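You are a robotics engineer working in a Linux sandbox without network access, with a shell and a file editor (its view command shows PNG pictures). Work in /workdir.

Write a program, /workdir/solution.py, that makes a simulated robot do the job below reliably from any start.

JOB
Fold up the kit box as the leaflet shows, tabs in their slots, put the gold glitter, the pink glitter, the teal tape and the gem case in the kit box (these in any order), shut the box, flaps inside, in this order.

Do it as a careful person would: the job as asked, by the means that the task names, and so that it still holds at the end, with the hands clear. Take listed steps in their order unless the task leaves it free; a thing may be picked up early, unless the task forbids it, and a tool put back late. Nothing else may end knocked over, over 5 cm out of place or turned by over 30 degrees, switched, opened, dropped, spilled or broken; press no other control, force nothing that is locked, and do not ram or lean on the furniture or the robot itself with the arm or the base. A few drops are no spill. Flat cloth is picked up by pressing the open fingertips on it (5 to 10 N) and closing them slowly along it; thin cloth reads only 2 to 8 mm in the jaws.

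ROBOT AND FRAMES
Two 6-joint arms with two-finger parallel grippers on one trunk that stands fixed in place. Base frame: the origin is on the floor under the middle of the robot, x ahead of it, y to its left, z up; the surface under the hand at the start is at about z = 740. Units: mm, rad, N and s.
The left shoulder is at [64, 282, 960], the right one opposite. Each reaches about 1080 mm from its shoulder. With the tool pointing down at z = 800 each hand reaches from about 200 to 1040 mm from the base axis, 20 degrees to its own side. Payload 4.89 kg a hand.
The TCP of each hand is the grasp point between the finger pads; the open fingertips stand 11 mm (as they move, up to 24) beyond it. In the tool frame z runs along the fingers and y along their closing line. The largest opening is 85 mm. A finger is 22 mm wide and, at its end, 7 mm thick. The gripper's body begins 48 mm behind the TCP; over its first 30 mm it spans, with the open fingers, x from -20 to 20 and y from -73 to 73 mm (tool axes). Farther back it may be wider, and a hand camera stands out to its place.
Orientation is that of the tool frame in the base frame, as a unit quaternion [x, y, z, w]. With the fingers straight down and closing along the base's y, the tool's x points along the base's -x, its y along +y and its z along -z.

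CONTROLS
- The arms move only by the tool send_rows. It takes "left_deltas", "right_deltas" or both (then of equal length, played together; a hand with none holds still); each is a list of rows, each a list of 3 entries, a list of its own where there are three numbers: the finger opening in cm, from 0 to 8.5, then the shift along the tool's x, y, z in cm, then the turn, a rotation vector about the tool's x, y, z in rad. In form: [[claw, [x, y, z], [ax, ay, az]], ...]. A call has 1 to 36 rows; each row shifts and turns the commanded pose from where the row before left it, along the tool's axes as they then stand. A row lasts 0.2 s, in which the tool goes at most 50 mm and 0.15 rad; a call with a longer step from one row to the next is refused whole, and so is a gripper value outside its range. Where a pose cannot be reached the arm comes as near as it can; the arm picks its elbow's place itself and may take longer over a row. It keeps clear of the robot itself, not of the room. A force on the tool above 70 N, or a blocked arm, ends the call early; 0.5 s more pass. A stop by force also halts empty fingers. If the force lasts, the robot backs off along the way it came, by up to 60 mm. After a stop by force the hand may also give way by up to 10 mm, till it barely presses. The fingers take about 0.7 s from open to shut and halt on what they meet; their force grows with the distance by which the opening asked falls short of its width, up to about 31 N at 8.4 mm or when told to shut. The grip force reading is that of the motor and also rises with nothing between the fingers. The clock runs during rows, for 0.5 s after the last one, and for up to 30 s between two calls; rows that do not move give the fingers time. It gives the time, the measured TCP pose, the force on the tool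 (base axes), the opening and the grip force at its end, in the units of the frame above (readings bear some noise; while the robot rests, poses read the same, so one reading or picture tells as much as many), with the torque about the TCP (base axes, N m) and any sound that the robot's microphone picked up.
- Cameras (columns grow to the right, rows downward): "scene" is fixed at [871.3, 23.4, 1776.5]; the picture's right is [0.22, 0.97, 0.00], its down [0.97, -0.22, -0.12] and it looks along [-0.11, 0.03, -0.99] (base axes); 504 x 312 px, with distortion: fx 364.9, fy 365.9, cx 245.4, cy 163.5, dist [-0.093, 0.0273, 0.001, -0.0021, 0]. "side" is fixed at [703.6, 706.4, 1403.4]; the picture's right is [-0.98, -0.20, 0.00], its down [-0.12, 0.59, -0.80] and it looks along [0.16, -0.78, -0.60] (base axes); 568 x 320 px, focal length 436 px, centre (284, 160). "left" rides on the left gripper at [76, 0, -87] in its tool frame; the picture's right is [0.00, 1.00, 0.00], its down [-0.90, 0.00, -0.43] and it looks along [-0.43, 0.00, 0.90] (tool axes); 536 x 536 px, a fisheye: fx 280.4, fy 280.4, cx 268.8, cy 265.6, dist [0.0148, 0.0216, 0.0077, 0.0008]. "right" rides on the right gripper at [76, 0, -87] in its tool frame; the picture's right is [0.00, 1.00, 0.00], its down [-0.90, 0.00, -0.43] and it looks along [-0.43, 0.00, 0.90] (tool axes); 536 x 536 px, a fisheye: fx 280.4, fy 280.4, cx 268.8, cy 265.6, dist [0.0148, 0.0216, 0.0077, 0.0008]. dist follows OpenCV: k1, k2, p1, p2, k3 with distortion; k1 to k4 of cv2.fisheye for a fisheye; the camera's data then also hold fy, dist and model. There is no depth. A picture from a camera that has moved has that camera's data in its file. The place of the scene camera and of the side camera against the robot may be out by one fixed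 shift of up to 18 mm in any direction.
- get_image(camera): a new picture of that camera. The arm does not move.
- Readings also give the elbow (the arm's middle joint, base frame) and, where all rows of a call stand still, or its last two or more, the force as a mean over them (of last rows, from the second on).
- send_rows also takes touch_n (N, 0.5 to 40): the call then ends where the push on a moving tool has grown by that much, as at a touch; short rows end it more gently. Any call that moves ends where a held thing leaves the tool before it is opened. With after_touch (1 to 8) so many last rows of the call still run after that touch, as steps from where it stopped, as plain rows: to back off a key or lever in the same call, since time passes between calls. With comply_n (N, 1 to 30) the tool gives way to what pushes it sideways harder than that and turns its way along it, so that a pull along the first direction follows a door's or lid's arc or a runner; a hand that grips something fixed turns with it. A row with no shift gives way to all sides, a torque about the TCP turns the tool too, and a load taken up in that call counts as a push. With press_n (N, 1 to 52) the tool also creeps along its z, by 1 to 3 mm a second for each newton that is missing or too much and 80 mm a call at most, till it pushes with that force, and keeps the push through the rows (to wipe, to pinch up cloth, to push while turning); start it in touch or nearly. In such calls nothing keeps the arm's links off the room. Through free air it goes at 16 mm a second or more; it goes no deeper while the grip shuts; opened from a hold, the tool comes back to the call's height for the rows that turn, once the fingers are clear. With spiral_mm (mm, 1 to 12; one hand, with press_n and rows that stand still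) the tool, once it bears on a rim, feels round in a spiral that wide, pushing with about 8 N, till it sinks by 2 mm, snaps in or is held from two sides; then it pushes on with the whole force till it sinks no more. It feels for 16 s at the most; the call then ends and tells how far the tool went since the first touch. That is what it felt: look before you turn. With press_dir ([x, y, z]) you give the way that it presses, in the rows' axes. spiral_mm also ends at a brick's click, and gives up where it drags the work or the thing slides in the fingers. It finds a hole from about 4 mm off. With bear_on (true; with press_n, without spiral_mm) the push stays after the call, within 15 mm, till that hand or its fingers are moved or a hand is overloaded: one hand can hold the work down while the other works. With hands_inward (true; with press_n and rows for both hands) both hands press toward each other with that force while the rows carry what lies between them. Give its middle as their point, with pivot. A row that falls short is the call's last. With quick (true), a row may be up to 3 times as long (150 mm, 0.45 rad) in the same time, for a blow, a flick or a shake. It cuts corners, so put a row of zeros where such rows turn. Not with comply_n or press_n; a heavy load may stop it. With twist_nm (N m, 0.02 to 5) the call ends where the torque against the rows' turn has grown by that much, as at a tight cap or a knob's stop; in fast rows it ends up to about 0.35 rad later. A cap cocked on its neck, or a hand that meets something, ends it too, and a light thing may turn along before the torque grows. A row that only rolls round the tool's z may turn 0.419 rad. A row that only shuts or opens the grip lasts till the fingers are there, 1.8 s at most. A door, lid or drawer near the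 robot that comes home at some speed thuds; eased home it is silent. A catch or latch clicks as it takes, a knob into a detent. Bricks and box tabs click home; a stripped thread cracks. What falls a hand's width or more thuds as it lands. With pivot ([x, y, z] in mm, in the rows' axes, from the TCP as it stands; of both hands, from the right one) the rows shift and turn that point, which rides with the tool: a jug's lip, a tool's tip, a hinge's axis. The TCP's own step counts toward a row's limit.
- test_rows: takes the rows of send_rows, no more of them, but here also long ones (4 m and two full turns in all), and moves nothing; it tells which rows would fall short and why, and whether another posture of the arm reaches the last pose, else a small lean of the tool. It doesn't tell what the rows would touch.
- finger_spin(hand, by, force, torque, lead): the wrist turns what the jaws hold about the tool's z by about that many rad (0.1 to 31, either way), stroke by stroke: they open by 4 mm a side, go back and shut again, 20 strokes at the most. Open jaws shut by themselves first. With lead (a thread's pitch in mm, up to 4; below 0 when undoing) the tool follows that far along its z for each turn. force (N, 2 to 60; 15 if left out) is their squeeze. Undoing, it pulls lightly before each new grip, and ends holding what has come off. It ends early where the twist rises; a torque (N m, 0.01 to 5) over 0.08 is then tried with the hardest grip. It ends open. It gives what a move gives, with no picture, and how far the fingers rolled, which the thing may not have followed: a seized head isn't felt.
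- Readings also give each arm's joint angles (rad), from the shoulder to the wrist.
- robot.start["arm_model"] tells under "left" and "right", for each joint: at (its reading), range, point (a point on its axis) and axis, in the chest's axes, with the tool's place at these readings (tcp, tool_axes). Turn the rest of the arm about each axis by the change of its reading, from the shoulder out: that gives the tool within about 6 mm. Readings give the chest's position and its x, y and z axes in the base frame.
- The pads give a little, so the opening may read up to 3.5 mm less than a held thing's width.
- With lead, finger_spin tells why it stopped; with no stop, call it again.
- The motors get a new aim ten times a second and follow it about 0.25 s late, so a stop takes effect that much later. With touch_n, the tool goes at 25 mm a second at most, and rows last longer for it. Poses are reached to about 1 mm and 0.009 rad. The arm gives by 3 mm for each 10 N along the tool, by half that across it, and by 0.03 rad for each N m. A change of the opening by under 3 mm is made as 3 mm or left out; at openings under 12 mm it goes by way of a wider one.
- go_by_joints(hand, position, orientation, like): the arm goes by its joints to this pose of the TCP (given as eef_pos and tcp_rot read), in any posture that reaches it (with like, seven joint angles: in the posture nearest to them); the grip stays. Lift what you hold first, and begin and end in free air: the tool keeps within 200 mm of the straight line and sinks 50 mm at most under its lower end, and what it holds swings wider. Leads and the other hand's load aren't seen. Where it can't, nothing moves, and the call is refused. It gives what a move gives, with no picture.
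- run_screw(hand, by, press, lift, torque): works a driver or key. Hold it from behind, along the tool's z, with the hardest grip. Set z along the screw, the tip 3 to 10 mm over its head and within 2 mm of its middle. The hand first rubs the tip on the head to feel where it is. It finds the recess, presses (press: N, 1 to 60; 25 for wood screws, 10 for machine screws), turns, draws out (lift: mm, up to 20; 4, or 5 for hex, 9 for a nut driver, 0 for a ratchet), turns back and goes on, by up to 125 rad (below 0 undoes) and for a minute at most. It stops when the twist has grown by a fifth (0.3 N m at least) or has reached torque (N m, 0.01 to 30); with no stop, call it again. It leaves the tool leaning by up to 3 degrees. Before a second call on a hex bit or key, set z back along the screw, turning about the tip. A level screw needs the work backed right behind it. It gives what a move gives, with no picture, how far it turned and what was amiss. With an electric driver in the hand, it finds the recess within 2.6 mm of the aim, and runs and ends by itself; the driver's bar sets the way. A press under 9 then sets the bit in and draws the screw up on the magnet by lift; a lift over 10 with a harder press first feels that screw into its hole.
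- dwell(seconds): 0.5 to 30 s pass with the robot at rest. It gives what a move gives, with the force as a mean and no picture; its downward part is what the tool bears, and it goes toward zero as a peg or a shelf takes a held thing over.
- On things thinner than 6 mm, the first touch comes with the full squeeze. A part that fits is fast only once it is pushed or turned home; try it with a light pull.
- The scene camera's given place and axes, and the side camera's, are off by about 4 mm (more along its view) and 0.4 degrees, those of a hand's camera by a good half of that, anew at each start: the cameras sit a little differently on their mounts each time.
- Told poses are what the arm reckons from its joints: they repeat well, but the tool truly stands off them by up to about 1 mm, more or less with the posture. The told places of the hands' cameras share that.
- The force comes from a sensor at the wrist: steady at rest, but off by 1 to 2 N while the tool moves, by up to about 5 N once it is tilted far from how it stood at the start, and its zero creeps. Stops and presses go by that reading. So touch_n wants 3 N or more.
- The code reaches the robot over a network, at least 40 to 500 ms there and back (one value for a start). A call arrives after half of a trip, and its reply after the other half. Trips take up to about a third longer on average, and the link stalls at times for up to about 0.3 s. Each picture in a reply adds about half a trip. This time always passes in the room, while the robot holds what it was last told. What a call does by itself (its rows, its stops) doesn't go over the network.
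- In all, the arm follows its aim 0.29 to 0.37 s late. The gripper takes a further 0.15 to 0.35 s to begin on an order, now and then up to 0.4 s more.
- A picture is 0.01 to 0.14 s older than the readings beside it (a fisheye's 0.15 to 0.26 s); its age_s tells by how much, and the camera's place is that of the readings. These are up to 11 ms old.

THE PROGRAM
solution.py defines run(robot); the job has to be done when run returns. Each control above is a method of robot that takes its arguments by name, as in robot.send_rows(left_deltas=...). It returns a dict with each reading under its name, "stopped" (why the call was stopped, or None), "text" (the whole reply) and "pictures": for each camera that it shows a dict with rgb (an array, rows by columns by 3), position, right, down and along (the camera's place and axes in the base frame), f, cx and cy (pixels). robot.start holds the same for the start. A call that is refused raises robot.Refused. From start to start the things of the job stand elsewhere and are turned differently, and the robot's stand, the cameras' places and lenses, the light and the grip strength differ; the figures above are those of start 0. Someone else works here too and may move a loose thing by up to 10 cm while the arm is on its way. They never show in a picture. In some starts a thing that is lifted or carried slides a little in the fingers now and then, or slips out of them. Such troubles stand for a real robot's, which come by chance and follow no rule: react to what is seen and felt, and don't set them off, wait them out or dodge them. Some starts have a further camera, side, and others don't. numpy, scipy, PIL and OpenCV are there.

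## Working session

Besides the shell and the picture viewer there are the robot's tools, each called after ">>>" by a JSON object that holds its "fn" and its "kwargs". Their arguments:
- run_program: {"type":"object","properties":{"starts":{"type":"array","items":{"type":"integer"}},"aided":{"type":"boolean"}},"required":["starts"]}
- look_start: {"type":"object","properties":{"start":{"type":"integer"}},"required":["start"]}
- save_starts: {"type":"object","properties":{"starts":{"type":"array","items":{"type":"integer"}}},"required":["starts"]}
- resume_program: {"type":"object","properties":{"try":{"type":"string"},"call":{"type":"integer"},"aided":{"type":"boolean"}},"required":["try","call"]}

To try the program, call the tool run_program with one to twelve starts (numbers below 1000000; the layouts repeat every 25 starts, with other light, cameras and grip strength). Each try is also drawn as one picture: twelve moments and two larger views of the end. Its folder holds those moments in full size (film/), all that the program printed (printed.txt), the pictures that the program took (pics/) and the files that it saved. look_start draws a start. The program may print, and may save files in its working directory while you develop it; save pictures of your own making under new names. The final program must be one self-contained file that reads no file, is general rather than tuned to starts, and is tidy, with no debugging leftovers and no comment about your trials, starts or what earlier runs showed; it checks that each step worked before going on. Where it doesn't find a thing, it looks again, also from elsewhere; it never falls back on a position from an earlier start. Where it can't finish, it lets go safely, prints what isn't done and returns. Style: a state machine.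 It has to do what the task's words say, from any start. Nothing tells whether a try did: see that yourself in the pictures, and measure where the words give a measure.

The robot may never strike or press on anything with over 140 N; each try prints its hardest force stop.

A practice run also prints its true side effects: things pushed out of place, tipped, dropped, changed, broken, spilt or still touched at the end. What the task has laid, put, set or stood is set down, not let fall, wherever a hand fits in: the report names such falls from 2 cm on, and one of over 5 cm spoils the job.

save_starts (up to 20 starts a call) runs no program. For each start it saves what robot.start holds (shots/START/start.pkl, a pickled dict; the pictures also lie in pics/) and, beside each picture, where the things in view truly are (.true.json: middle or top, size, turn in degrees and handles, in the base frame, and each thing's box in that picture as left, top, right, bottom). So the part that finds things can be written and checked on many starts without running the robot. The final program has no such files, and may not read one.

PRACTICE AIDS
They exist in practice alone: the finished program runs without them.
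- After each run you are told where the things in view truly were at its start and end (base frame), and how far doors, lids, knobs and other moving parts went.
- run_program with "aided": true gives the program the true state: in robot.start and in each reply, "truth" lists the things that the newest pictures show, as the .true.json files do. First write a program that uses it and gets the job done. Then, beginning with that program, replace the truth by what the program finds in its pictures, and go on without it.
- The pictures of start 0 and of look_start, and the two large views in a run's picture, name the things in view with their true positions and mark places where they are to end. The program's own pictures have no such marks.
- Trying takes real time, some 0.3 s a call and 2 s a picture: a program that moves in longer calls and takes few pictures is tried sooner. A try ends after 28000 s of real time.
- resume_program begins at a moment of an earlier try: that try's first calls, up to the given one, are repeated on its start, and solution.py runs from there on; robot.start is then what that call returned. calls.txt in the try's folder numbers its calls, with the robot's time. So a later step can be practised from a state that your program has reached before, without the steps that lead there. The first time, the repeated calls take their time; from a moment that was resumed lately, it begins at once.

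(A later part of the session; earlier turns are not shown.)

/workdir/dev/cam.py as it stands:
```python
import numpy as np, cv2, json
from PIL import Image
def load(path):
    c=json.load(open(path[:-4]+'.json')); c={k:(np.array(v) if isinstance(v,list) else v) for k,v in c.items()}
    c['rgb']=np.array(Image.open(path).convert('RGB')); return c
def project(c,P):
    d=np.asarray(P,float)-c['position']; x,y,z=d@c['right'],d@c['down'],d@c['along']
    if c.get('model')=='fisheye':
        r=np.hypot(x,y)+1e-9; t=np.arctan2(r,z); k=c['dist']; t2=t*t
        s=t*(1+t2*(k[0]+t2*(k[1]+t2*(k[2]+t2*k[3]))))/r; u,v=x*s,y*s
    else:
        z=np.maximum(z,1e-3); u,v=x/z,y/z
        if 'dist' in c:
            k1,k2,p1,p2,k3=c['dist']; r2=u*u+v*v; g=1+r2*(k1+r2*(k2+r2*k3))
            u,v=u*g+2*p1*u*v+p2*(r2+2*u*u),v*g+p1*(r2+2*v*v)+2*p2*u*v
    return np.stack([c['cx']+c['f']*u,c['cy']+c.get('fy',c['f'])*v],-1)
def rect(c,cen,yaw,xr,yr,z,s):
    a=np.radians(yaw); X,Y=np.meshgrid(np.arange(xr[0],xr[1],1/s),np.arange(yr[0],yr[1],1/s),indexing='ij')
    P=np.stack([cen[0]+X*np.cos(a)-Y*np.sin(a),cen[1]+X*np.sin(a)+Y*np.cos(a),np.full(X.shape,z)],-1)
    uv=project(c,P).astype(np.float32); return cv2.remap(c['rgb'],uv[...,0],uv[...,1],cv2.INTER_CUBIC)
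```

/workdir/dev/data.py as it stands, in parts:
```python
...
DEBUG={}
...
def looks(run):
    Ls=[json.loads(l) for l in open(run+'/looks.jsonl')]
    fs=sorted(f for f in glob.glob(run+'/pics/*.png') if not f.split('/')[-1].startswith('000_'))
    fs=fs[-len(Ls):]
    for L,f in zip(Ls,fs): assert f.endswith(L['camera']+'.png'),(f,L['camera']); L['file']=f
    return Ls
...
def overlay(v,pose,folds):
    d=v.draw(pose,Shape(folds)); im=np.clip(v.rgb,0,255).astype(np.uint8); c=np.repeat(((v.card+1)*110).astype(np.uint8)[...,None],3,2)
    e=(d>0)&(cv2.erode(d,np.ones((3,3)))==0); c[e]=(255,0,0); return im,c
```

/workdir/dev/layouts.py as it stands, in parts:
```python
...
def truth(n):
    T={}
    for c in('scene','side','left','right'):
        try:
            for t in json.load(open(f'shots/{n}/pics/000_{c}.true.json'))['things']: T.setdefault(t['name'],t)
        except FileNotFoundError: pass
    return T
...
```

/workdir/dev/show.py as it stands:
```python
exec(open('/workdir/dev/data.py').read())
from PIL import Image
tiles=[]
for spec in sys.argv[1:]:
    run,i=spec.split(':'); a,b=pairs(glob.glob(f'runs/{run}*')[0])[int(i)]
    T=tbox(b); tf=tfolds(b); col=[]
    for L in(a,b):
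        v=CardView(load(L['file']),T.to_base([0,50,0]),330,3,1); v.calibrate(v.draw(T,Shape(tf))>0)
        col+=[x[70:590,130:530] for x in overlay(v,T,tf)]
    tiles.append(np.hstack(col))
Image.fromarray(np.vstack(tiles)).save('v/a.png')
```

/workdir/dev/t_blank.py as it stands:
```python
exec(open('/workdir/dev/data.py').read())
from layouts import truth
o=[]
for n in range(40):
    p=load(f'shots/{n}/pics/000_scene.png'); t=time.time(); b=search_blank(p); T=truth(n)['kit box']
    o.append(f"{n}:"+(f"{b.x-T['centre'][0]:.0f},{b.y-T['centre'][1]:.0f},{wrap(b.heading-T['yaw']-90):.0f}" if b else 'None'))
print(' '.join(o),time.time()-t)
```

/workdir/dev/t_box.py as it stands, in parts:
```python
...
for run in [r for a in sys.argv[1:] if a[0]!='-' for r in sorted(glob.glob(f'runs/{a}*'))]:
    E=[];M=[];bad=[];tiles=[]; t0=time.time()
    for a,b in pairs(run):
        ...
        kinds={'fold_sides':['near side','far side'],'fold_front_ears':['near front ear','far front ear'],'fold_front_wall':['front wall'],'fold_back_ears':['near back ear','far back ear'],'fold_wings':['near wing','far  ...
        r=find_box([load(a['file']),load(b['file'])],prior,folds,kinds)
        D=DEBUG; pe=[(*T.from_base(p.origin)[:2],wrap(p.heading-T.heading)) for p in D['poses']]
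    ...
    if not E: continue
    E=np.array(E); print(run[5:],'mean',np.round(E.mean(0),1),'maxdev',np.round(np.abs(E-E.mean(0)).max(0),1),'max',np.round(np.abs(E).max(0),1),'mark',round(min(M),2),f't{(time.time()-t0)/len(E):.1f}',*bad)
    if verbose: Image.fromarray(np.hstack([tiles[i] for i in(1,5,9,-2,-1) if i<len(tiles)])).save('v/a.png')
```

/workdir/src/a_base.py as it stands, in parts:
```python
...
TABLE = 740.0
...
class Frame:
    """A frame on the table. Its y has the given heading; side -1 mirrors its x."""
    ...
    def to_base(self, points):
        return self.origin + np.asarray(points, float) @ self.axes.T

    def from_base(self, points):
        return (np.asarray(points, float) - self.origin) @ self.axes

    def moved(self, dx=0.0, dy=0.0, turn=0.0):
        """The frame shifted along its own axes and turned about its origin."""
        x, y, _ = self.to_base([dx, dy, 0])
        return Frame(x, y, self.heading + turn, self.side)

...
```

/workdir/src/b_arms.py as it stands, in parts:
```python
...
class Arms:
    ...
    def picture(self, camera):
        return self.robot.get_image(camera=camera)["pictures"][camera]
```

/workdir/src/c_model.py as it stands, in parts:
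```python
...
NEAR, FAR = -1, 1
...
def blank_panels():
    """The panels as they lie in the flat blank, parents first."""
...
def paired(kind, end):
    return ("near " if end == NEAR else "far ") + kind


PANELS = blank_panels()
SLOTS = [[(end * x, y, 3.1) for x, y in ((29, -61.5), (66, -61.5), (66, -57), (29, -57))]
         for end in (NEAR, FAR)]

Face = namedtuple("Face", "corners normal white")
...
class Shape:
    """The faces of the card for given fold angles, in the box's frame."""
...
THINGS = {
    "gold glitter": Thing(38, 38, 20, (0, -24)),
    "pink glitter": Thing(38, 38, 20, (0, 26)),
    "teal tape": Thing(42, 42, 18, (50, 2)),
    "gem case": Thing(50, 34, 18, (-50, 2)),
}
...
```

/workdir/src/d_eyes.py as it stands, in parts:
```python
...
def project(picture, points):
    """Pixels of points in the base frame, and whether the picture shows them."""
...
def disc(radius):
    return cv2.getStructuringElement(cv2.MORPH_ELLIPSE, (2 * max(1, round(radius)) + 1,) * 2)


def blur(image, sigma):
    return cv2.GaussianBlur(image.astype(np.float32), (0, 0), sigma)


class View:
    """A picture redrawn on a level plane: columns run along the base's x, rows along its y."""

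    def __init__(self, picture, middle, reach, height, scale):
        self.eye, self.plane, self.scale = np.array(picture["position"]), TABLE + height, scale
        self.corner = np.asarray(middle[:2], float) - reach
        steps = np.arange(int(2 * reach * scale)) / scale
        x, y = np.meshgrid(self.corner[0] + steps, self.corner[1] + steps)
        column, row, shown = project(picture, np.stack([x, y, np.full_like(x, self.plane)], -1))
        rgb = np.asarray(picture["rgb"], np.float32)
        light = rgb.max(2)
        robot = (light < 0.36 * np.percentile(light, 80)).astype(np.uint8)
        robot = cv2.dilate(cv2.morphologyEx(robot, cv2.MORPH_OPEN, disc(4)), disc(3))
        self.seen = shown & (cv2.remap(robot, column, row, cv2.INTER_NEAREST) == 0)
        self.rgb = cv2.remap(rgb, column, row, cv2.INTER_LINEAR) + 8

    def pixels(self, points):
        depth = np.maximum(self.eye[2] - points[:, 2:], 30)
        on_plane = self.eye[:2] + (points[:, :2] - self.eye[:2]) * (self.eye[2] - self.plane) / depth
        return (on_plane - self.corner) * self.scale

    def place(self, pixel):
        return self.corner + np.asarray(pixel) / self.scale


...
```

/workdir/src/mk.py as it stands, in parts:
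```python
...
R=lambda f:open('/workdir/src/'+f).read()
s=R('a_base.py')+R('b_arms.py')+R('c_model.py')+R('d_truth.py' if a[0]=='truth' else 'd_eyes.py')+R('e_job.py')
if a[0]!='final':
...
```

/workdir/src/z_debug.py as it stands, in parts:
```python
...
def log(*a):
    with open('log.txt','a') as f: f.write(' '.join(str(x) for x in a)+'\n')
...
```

View /workdir/v/a.png

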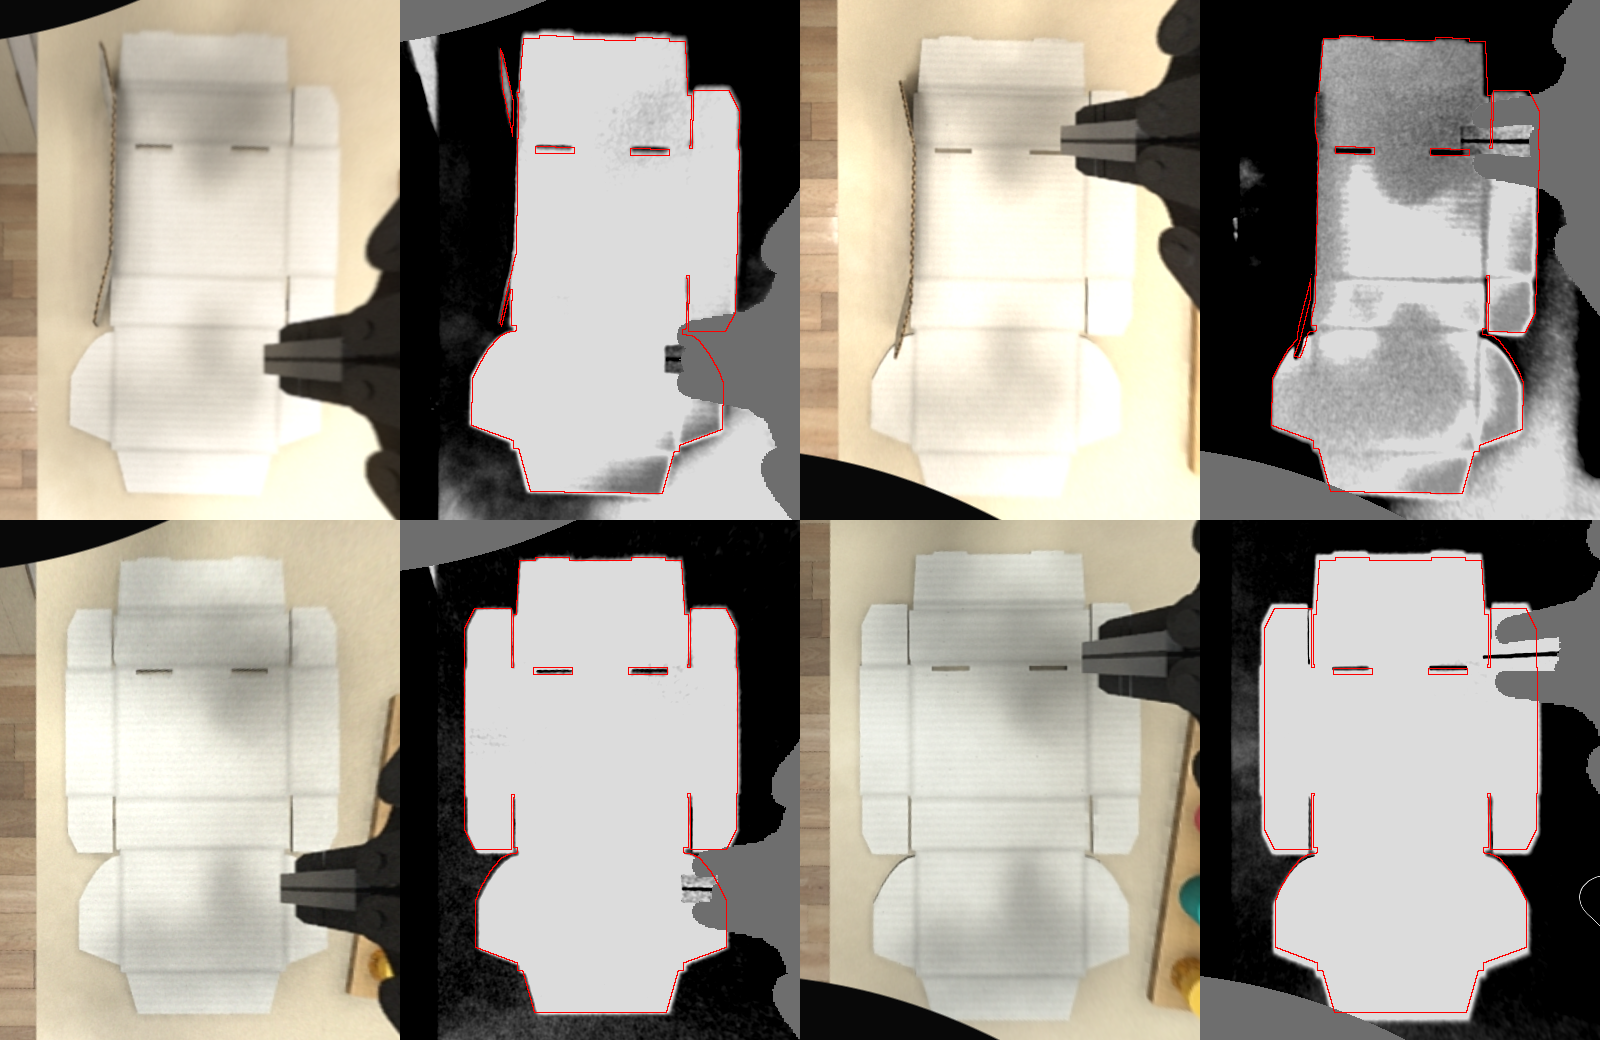

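```bash
cd /workdir/src; python3 - <<'E'
s=open('d_eyes.py').read()
a=s.index('class View:')
s=s[:a]+'''def blobs(mask, radius):
    """The mask without its thin lines and specks."""
    return cv2.morphologyEx(mask.astype(np.uint8), cv2.MORPH_OPEN, disc(radius))


class View:
    """A picture redrawn on a level plane: columns run along the base's x, rows along its y."""

    def __init__(self, picture, middle, reach, height, scale):
        self.eye, self.along = np.array(picture["position"]), np.array(picture["along"])
        self.plane, self.scale, self.ahead = TABLE + height, scale, 0.0
        self.corner = np.asarray(middle[:2], float) - reach
        steps = np.arange(int(2 * reach * scale)) / scale
        x, y = np.meshgrid(self.corner[0] + steps, self.corner[1] + steps)
        self.column, self.row, self.seen = project(
            picture, np.stack([x, y, np.full_like(x, self.plane)], -1))
        self.rgb = self.redrawn(np.asarray(picture["rgb"], np.float32)) + 8

    def redrawn(self, image):
        return cv2.remap(image, self.column, self.row, cv2.INTER_LINEAR)

    def pixels(self, points):
        """`ahead` is how far the camera truly stands ahead of its given place."""
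        rays = points - self.eye - self.ahead * self.along
        on_plane = rays[:, :2] * (self.eye[2] - self.plane) / np.maximum(-rays[:, 2:], 30)
        return (self.eye[:2] + on_plane - self.corner) * self.scale


class CardView(View):
    """A view in which the white card stands out by being less yellow than what is round it."""

    def __init__(self, picture, middle, reach, scale):
        super().__init__(picture, middle, reach, 3, scale)
        rgb = np.asarray(picture["rgb"], np.float32) + 8
        light = rgb.max(2)
        other = blobs(light < 0.3 * np.percentile(light, 80), 5) | blobs(light > 2 * rgb.min(2), 4)
        if picture.get("model") == "fisheye":
            column, row = round(picture["cx"]), round(picture["cy"])
            other[row + 18:, column - 22:column + 22] = 1  # the hand's own shut fingers
        self.seen &= self.redrawn(cv2.dilate(other, disc(3))) == 0
        blue = blur(np.log(self.rgb[..., 2] / self.rgb[..., 0]), 0.7)
        light = self.rgb.max(2)
        line = light / cv2.morphologyEx(light, cv2.MORPH_CLOSE, disc(4 * scale))
        blue -= 0.17 * np.clip(3 - 4 * line, 0, 1)
        around = blur(blue * self.seen, 7 * scale) / (blur(self.seen, 7 * scale) + 1e-4)
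        self.merit = np.clip((blue - around) / 0.06, -1, 1) * self.seen

    def draw(self, box, shape):
        """The white of the card as it would show; higher faces hide lower ones."""
        canvas = np.zeros(self.seen.shape, np.uint8)
        corners = np.round(self.pixels(box.to_base(shape.corners)) * 16).astype(np.int32)
        facing = ((box.from_base(self.eye) - shape.middles) * shape.normals).sum(1) > 0
        for i in np.argsort(shape.middles[:, 2]):
            if facing[i]:
                polygon = corners[shape.FIRST[i]:shape.FIRST[i] + shape.SIZES[i]]
                cv2.fillPoly(canvas, [polygon], int(shape.WHITE[i]), shift=4)
        return canvas

    def score(self, box, shape):
        return cv2.sumElems(cv2.copyTo(self.merit, self.draw(box, shape)))[0]

    def slide(self, box, shape, turns, reach):
        """The best pose among these turns and all shifts up to `reach`."""
        pad = round(reach * self.scale)
        merit = np.pad(self.merit, pad)
        best, best_score = box, -np.inf
        for turn in turns:
            drawn = self.draw(box.moved(turn=turn), shape).astype(np.float32)
            _, score, _, peak = cv2.minMaxLoc(cv2.matchTemplate(merit, drawn, cv2.TM_CCORR))
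            if score > best_score:
                dx, dy = (np.array(peak) - pad) / self.scale
                best, best_score = Frame(box.x + dx, box.y + dy, box.heading + turn, box.side), score
        return best

    def climb(self, box, shape):
        """Improves a pose by ever smaller steps."""
        ways = np.array([[1, 0, 0], [0, 1, 0], [0, 0, 0.4], [0.5, 0, 0.4]])
        best = self.score(box, shape)
        for step in 2, 1, 0.5:
            for _ in range(8):
                nearby = [box.moved(*(sign * step * way)) for sign in (1, -1) for way in ways]
                scores = [self.score(pose, shape) for pose in nearby]
                if max(scores) <= best:
                    break
                best, box = max(scores), nearby[int(np.argmax(scores))]
        return box

    def calibrate(self, box, shape):
        """Finds the camera's place along its view from the known size of the flat blank."""
        fits = []
        for self.ahead in np.arange(-12.0, 13, 1.5):
            pose = self.climb(box, shape)
            fits.append((self.score(pose, shape), self.ahead))
        self.ahead = np.mean([ahead for _, ahead in sorted(fits)[-3:]])

    def agreement(self, box, shape):
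        """How well the picture bears out the drawn outline: near 1 if it does, near 0 if not."""
        drawn = self.draw(box, shape)
        rim = (cv2.morphologyEx(drawn, cv2.MORPH_GRADIENT, disc(5 * self.scale)) > 0) & self.seen
        inside, outside = self.merit[rim & (drawn > 0)], self.merit[rim & (drawn == 0)]
        return (inside.mean() - outside.mean()) / 2 if min(inside.size, outside.size) > 200 else 0.0


class Eyes:
    """Finds the box and the things in pictures, which come as a dict by camera."""

    def __init__(self):
        self.ahead = {}

    @staticmethod
    def search_box(picture, folds):
        """The likeliest pose of the box anywhere in front of the robot, or None."""
        view, shape = CardView(picture, (780, 0), 640, 0.3), Shape(folds)
        box = view.climb(view.slide(Frame(780, 0, 0), shape, range(0, 360, 5), 450), shape)
        DEBUG['mark']=view.agreement(box, shape)
        return box if view.agreement(box, shape) > 0.25 else None

    @staticmethod
    def fit_folds(views, poses, folds, name, angles):
        """The best of these angles for a crease; the old one stays unless it is clearly beaten."""
        def merit(angle):
            shape = Shape({**folds, name: angle})
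            return (sum(view.score(pose, shape) for view, pose in zip(views, poses))
                    - 1.5 * min(abs(angle - folds[name]), 25))

        folds[name] = max([folds[name], *angles], key=merit)

    def find_box(self, pictures, box, expected, doubtful):
        """The pose and the fold angles that fit the pictures, or None. The search starts from
        what is expected; the doubtful creases are tried at all angles."""
        middle = box.to_base([0, 50, 0])
        coarse, views = ([CardView(picture, middle, 330, scale) for picture in pictures.values()]
                         for scale in (0.4, 1))
        locked = LOCKED_BY_TABS if expected["wall top"] > 80 else ()
        calibrating = not self.ahead and not any(expected.values())
        for turns, reach in (range(-4, 5, 2), 15), (range(-45, 46, 3), 130):
            folds = dict(expected)
            poses = [view.slide(box, Shape(folds), turns, reach) for view in coarse]
            for camera, view, pose in zip(pictures, views, poses):
                view.ahead = self.ahead.get(camera, 0.0)
                if calibrating:
                    view.calibrate(pose, Shape(folds))
            for _ in range(2):
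                poses = [view.climb(pose, Shape(folds)) for view, pose in zip(views, poses)]
                for name in doubtful:
                    self.fit_folds(views, poses, folds, name, range(-24, 127, 6))
                for name in PANELS:
                    if folds[name] and name not in locked:
                        self.fit_folds(views, poses, folds, name, folds[name] + np.arange(-6, 7, 2))
            shape = Shape(folds)
            poses = [view.climb(pose, shape) for view, pose in zip(views, poses)]
            marks = [view.agreement(pose, shape) for view, pose in zip(views, poses)]
            DEBUG.update(poses=poses, marks=marks, views=views, folds=folds)
            x, y, heading = np.array([(pose.x, pose.y, pose.heading) for pose in poses]).T
            if min(marks) > 0.3 and np.hypot(np.ptp(x), np.ptp(y)) < 14 and np.ptp(heading) < 4:
                self.ahead = {camera: view.ahead for camera, view in zip(pictures, views)}
                return Frame(x.mean(), y.mean(), heading.mean(), box.side), folds
        return None
'''
open('d_eyes.py','w').write(s)
s=open('c_model.py').read()
s=s.replace('''PANELS = blank_panels()
''','''PANELS = blank_panels()
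LOCKED_BY_TABS = ["front wall", "wall top", "inner wall"] + [
    paired(kind, end) for kind in ("side", "front ear") for end in (NEAR, FAR)]
''')
open('c_model.py','w').write(s)
E
cd ..; sed -i 's/(v.card+1)/(v.merit+1)/' dev/data.py
sed -i "s/b=search_blank(p)/b=Eyes.search_box(p,dict.fromkeys(PANELS,0))/; s/o.append(f\"{n}:\"/o.append(f\"{n}({DEBUG['mark']:.2f}):\"/" dev/t_blank.py
sed -i "s/r=find_box(\[load(a\['file'\]),load(b\['file'\])\],prior,folds,kinds)/r=eyes.find_box(dict(left=load(a['file']),right=load(b['file'])),prior,folds,kinds)/; s/    E=\[\];M=\[\]/    eyes=Eyes(); E=[];M=[]/; s/'mark',round(min(M),2)/'mark',round(min(M),2),list(map(float,eyes.ahead.values()))/" dev/t_box.py
sed -i "s/T.to_base(\[0,50,0\]),330,3,1); v.calibrate(v.draw(T,Shape(tf))>0)/T.to_base([0,50,0]),330,1)/" dev/show.py
python3 - <<'E'
s=open('/workdir/dev/t_box.py').read()
s=s.replace("        r=eyes","        kinds=[k for k in kinds if folds[k]>5 or k=='lid']\n        if st=='raise_back_wall': folds.update({'back wall':40,'lid':6})\n        r=eyes")
open('/workdir/dev/t_box.py','w').write(s)
E
(python3 dev/t_box.py 034 035_start0 035_start12 035_start21 037_start13 > /tmp/a.txt; python3 dev/t_blank.py >>/tmp/a.txt) &  python3 dev/t_box.py 037_start24 037_start4 037_start7 037_start8 037_start15 > /tmp/b.txt; wait; cat /tmp/a.txt /tmp/b.txt
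```

```text
034_start1 mean [-1.3  2.2 -0. ] maxdev [4.1 1.3 0.6] max [4.  3.5 0.6] mark 0.31 [0.0, 0.0] t1.1 old_sides:nS52/87 pack:WT88/80 pack:WT88/80 shut_lid:nFE98/90 fFE98/90 nBE77/89 fBE82/90
035_start0 mean [-1.   0.9 -0. ] maxdev [1.8 2.8 0.4] max [2.8 3.8 0.4] mark 0.34 [3.0, 0.0] t1.0 old_sides:nS70/87 ront_wall:WT90/79 IW90/100 back_wall:fFE98/90
035_start12 mean [-1.7  1.7  0. ] maxdev [3.2 2.4 0.2] max [4.  3.5 0.2] mark 0.35 [0.0, -1.5] t1.1 ront_wall:WT90/83 shut_lid:nBE82/90
035_start21 mean [ 0.1 -0.7 -0. ] maxdev [1.5 1.2 0.5] max [1.4 1.5 0.5] mark 0.34 [0.0, 7.5] t1.1 old_sides:nS58/86
037_start13 mean [-0.8 -1.5  0. ] maxdev [0.4 0.5 0.2] max [1.3 1.8 0.2] mark 0.37 [3.0, -1.5] t0.9
0(0.24):None 1(0.26):-6,-5,0 2(0.24):None 3(0.20):None 4(0.23):None 5(0.19):None 6(0.24):None 7(0.33):3,2,0 8(0.28):5,3,-0 9(0.22):None 10(0.20):None 11(0.21):None 12(0.22):None 13(0.32):7,10,-0 14(0.24):None 15(0.21):None 16(0.21):None 17(0.22):None 18(0.25):None 19(0.22):None 20(0.24):None 21(0.27):-0,-2,-0 22(0.22):None 23(0.24):None 24(0.31):-8,5,0 25(0.25):None 26(0.20):None 27(0.19):None 28(0.23):None 29(0.24):None 30(0.25):None 31(0.20):None 32(0.32):7,8,0 33(0.24):None 34(0.26):1,12,0 35(0.19):None 36(0.25):6,-7,0 37(0.18):None 38(0.31):-7,-9,-0 39(0.24):None 1.4900896549224854
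037_start24 mean [-1.  -0.7 -0. ] maxdev [1.2 6.9 0.3] max [2.3 6.3 0.3] mark 0.33 [1.5, -1.5] t1.2
037_start4 mean [ 0.7 -3.2 -0. ] maxdev [5.4 1.2 0.5] max [4.6 4.2 0.5] mark 0.38 [1.5, 4.5] t0.9
037_start7 mean [1.  0.6 0.1] maxdev [1.  2.9 0.3] max [1.9 2.3 0.4] mark 0.39 [3.0, 1.5] t1.0 old_sides:nS36/87
037_start8 mean [ 0.7 -0.7 -0. ] maxdev [0.8 2.8 0.3] max [1.6 3.5 0.3] mark 0.41 [-4.5, -1.5] t1.0
037_start15 mean [2.3 1.  0. ] maxdev [1.9 3.3 0.5] max [3.2 2.5 0.5] mark 0.29 [-4.5, 0.0] t1.3 old_sides:nFE-22/-11 shut_lid:NO 
```

```bash
cd /workdir/src; python3 - <<'E'
s=open('d_eyes.py').read()
s=s.replace('''        around = blur(blue * self.seen, 7 * scale) / (blur(self.seen, 7 * scale) + 1e-4)
        self.merit = np.clip((blue - around) / 0.06, -1, 1) * self.seen
''','''        self.merit = np.zeros_like(blue)
        for sigma in 24 * scale, 7 * scale:
            around = blur(blue * self.seen, sigma) / (blur(self.seen, sigma) + 1e-4)
            blue = np.clip(blue, around - 0.12, around + 0.15)
            self.merit += np.clip((blue - around) / 0.05, -1, 1) * self.seen / 2
''')
open('d_eyes.py','w').write(s)
E
cd ..; cat > dev/all.sh <<'E'
cd /workdir; (python3 dev/t_box.py $@ 034 035_start0 035_start12 035_start21 037_start13 > /tmp/a.txt) &  python3 dev/t_box.py $@ 037_start24 037_start4 037_start7 037_start8 037_start15 > /tmp/b.txt; wait; cat /tmp/a.txt /tmp/b.txt | cut -c1-330
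E
bash dev/all.sh; python3 dev/show.py 035_start0:3 037_start24:-1 037_start4:12
```

```text
034_start1 mean [-1.3  2.   0. ] maxdev [4.1 1.2 0.5] max [3.8 3.2 0.5] mark 0.44 [0.0, 0.0] t1.4 old_sides:nFE-4/-13 shut_lid:nFE98/90 fFE98/90 nBE79/89
035_start0 mean [-1.  1. -0.] maxdev [2.  4.  0.3] max [2.5 5.  0.3] mark 0.5 [3.0, 0.0] t1.4 ront_wall:WT90/79 IW90/100 back_ears:nFE80/90 old_wings:nFE82/90 old_wings:nFE82/90
035_start12 mean [-1.7  1.5 -0. ] maxdev [3.2 2.5 0.3] max [4.4 3.2 0.3] mark 0.45 [0.0, -1.5] t1.2 lay_blank:nFE-3/-11 old_sides:nFE-3/-11 ront_wall:WT90/83
035_start21 mean [ 0.1 -0.9 -0.1] maxdev [1.5 2.3 0.4] max [1.4 3.3 0.3] mark 0.37 [0.0, 7.5] t1.5
037_start13 mean [-0.9 -1.4  0.1] maxdev [0.5 0.6 0.1] max [1.4 1.7 0.2] mark 0.47 [1.5, -1.5] t1.4 old_sides:nFE-4/-12 lay_blank:nFE-4/-12
037_start24 mean [-1.  -0.8 -0. ] maxdev [1.4 5.6 0.4] max [2.3 4.8 0.4] mark 0.4 [1.5, -1.5] t1.4
037_start4 mean [ 0.9 -3.3 -0. ] maxdev [5.3 0.6 0.5] max [4.4 3.9 0.5] mark 0.49 [3.0, 4.5] t1.4
037_start7 mean [1.1 0.5 0.1] maxdev [0.8 2.7 0.3] max [1.9 2.3 0.4] mark 0.46 [3.0, 1.5] t1.3
037_start8 mean [ 0.8 -0.5 -0. ] maxdev [1.  1.3 0.3] max [1.8 1.5 0.3] mark 0.46 [-4.5, 0.0] t1.6 old_sides:nFE-2/-10 lay_blank:nFE-2/-10 old_sides:nFE-0/-10 old_wings:nW8/0
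037_start15 mean [2.3 0.8 0.1] maxdev [2.1 3.3 0.5] max [3.1 2.8 0.4] mark 0.43 [-4.5, 0.0] t1.5 old_sides:nFE-2/-11 lay_blank:nFE-3/-11 old_sides:nFE-3/-11
```

View /workdir/v/a.png

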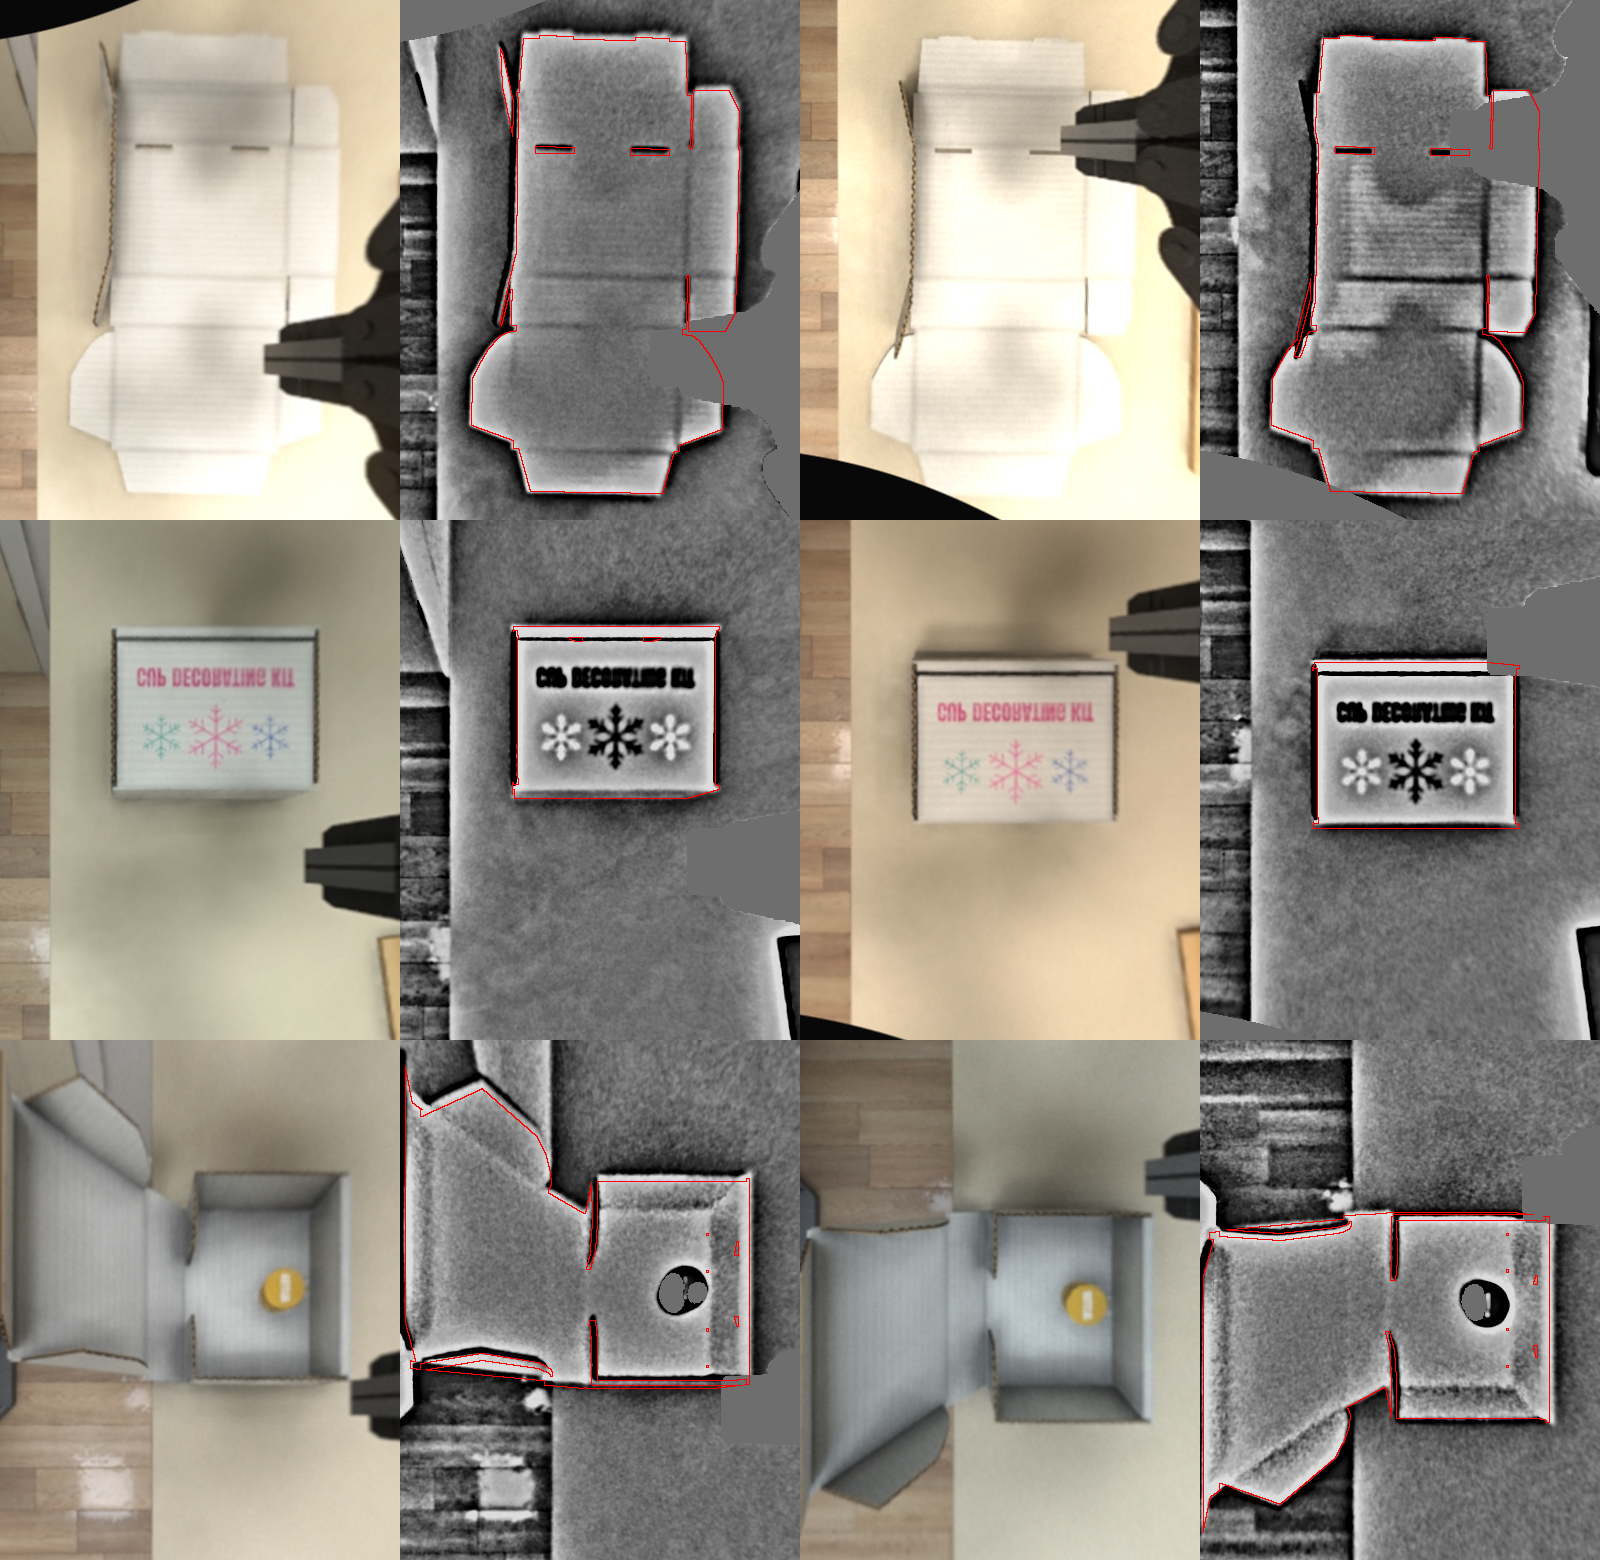

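```bash
cd /workdir; python3 - <<'E'
exec(open('/workdir/dev/data.py').read())
from PIL import Image
from layouts import truth
tiles=[]
for run in ('035_start0','037_start4','037_start7','037_start15'):
    Ls=[L for L in looks('runs/'+run) if '/pack:' in L['where'] and L['camera']!='scene' and 'look' not in L['where']]
    row=[]
    for L,n in zip(Ls,THINGS):
        p=load(L['file']); c=L['truth'][n]['centre']; v=View(p,c,90,18,1.5); row.append(np.clip(v.rgb-8,0,255).astype(np.uint8))
    tiles.append(np.hstack(row))
sc=[]
for n in (13,0,16,4,19,30):
    T=truth(n); c=np.mean([T[k]['centre'] for k in THINGS],0); v=View(load(f'shots/{n}/pics/000_scene.png'),c,180,18,1); sc.append(np.clip(v.rgb-8,0,255).astype(np.uint8)[:,90:270])
tiles.append(np.hstack(sc))
Image.fromarray(np.vstack(tiles)).save('v/a.png')
# colour stats
for name in THINGS:
    H=[]
    for n in range(40):
        T=truth(n); v=View(load(f'shots/{n}/pics/000_scene.png'),T[name]['centre'],45,18,1); hsv=cv2.cvtColor((v.rgb-8)/255,cv2.COLOR_RGB2HSV)
        H.append(hsv)
    np.save(f'/tmp/{name[:4]}.npy',np.array(H))
E
```

```text
Traceback (most recent call last):
  File "<stdin>", line 10, in <module>
ValueError: need at least one array to concatenate
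```

View /workdir/v/a.png

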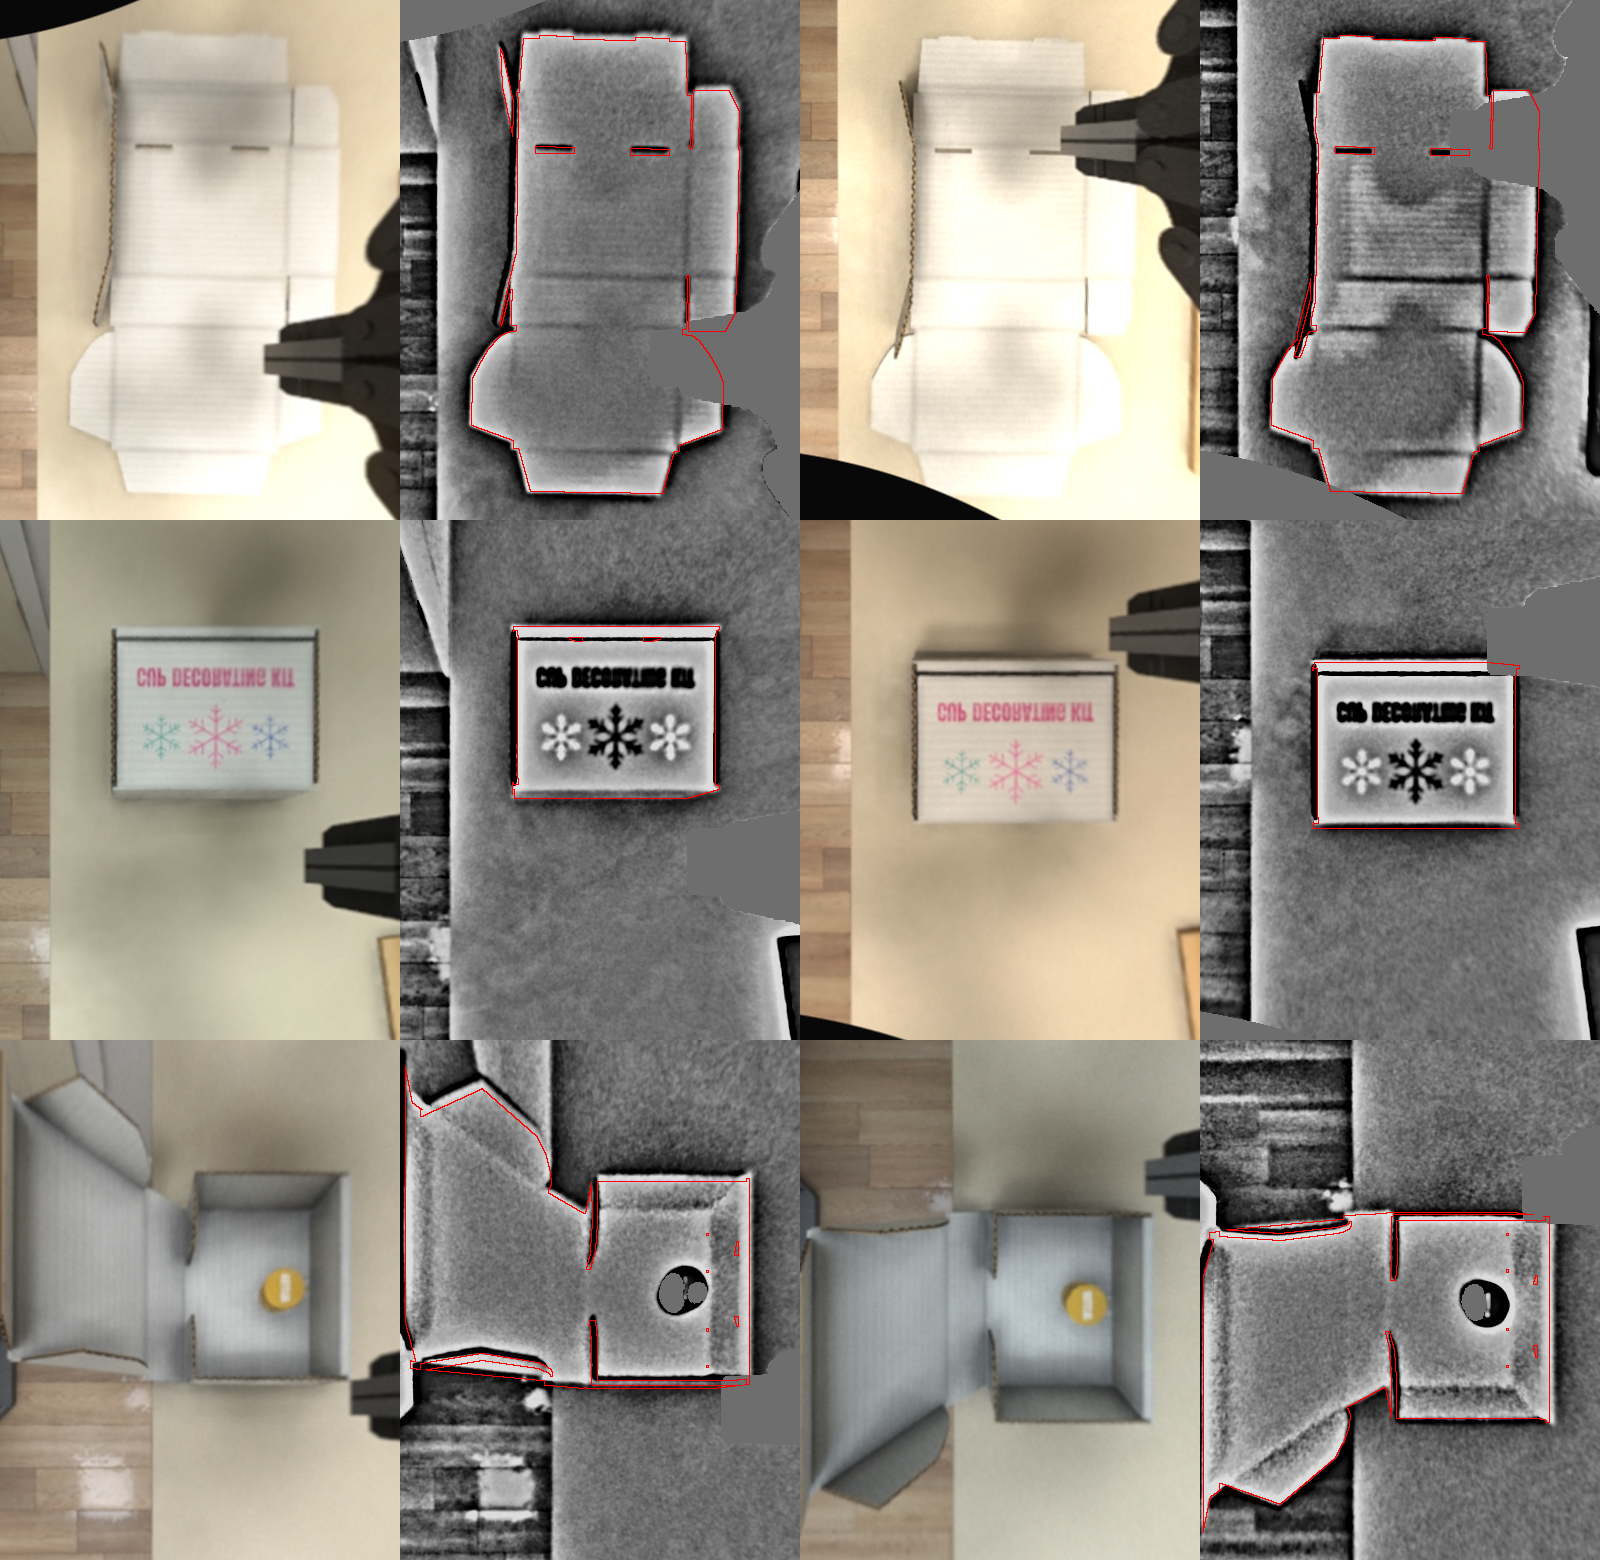

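```bash
cd /workdir; python3 - <<'E'
exec(open('/workdir/dev/data.py').read())
from PIL import Image
from layouts import truth
tiles=[]
for run in ('035_start0','037_start4','037_start7','037_start15'):
    Ls=[L for L in looks('runs/'+run) if 'pack:' in L['where'] and L['camera']!='scene']
    row=[]
    for L,n in zip(Ls,THINGS):
        p=load(L['file']); c=L['truth'][n]['centre']; v=View(p,c,90,18,1.5); row.append(np.clip(v.rgb-8,0,255).astype(np.uint8)[35:235])
    tiles.append(np.hstack(row))
sc=[]
for n in (13,0,16,4,19,30):
    T=truth(n); c=np.mean([T[k]['centre'] for k in THINGS],0); v=View(load(f'shots/{n}/pics/000_scene.png'),c,180,18,1); sc.append(np.clip(v.rgb-8,0,255).astype(np.uint8)[:,90:270])
tiles.append(np.hstack(sc))
Image.fromarray(np.vstack(tiles)).save('v/b.png')
E
```

```text
(no output)
```

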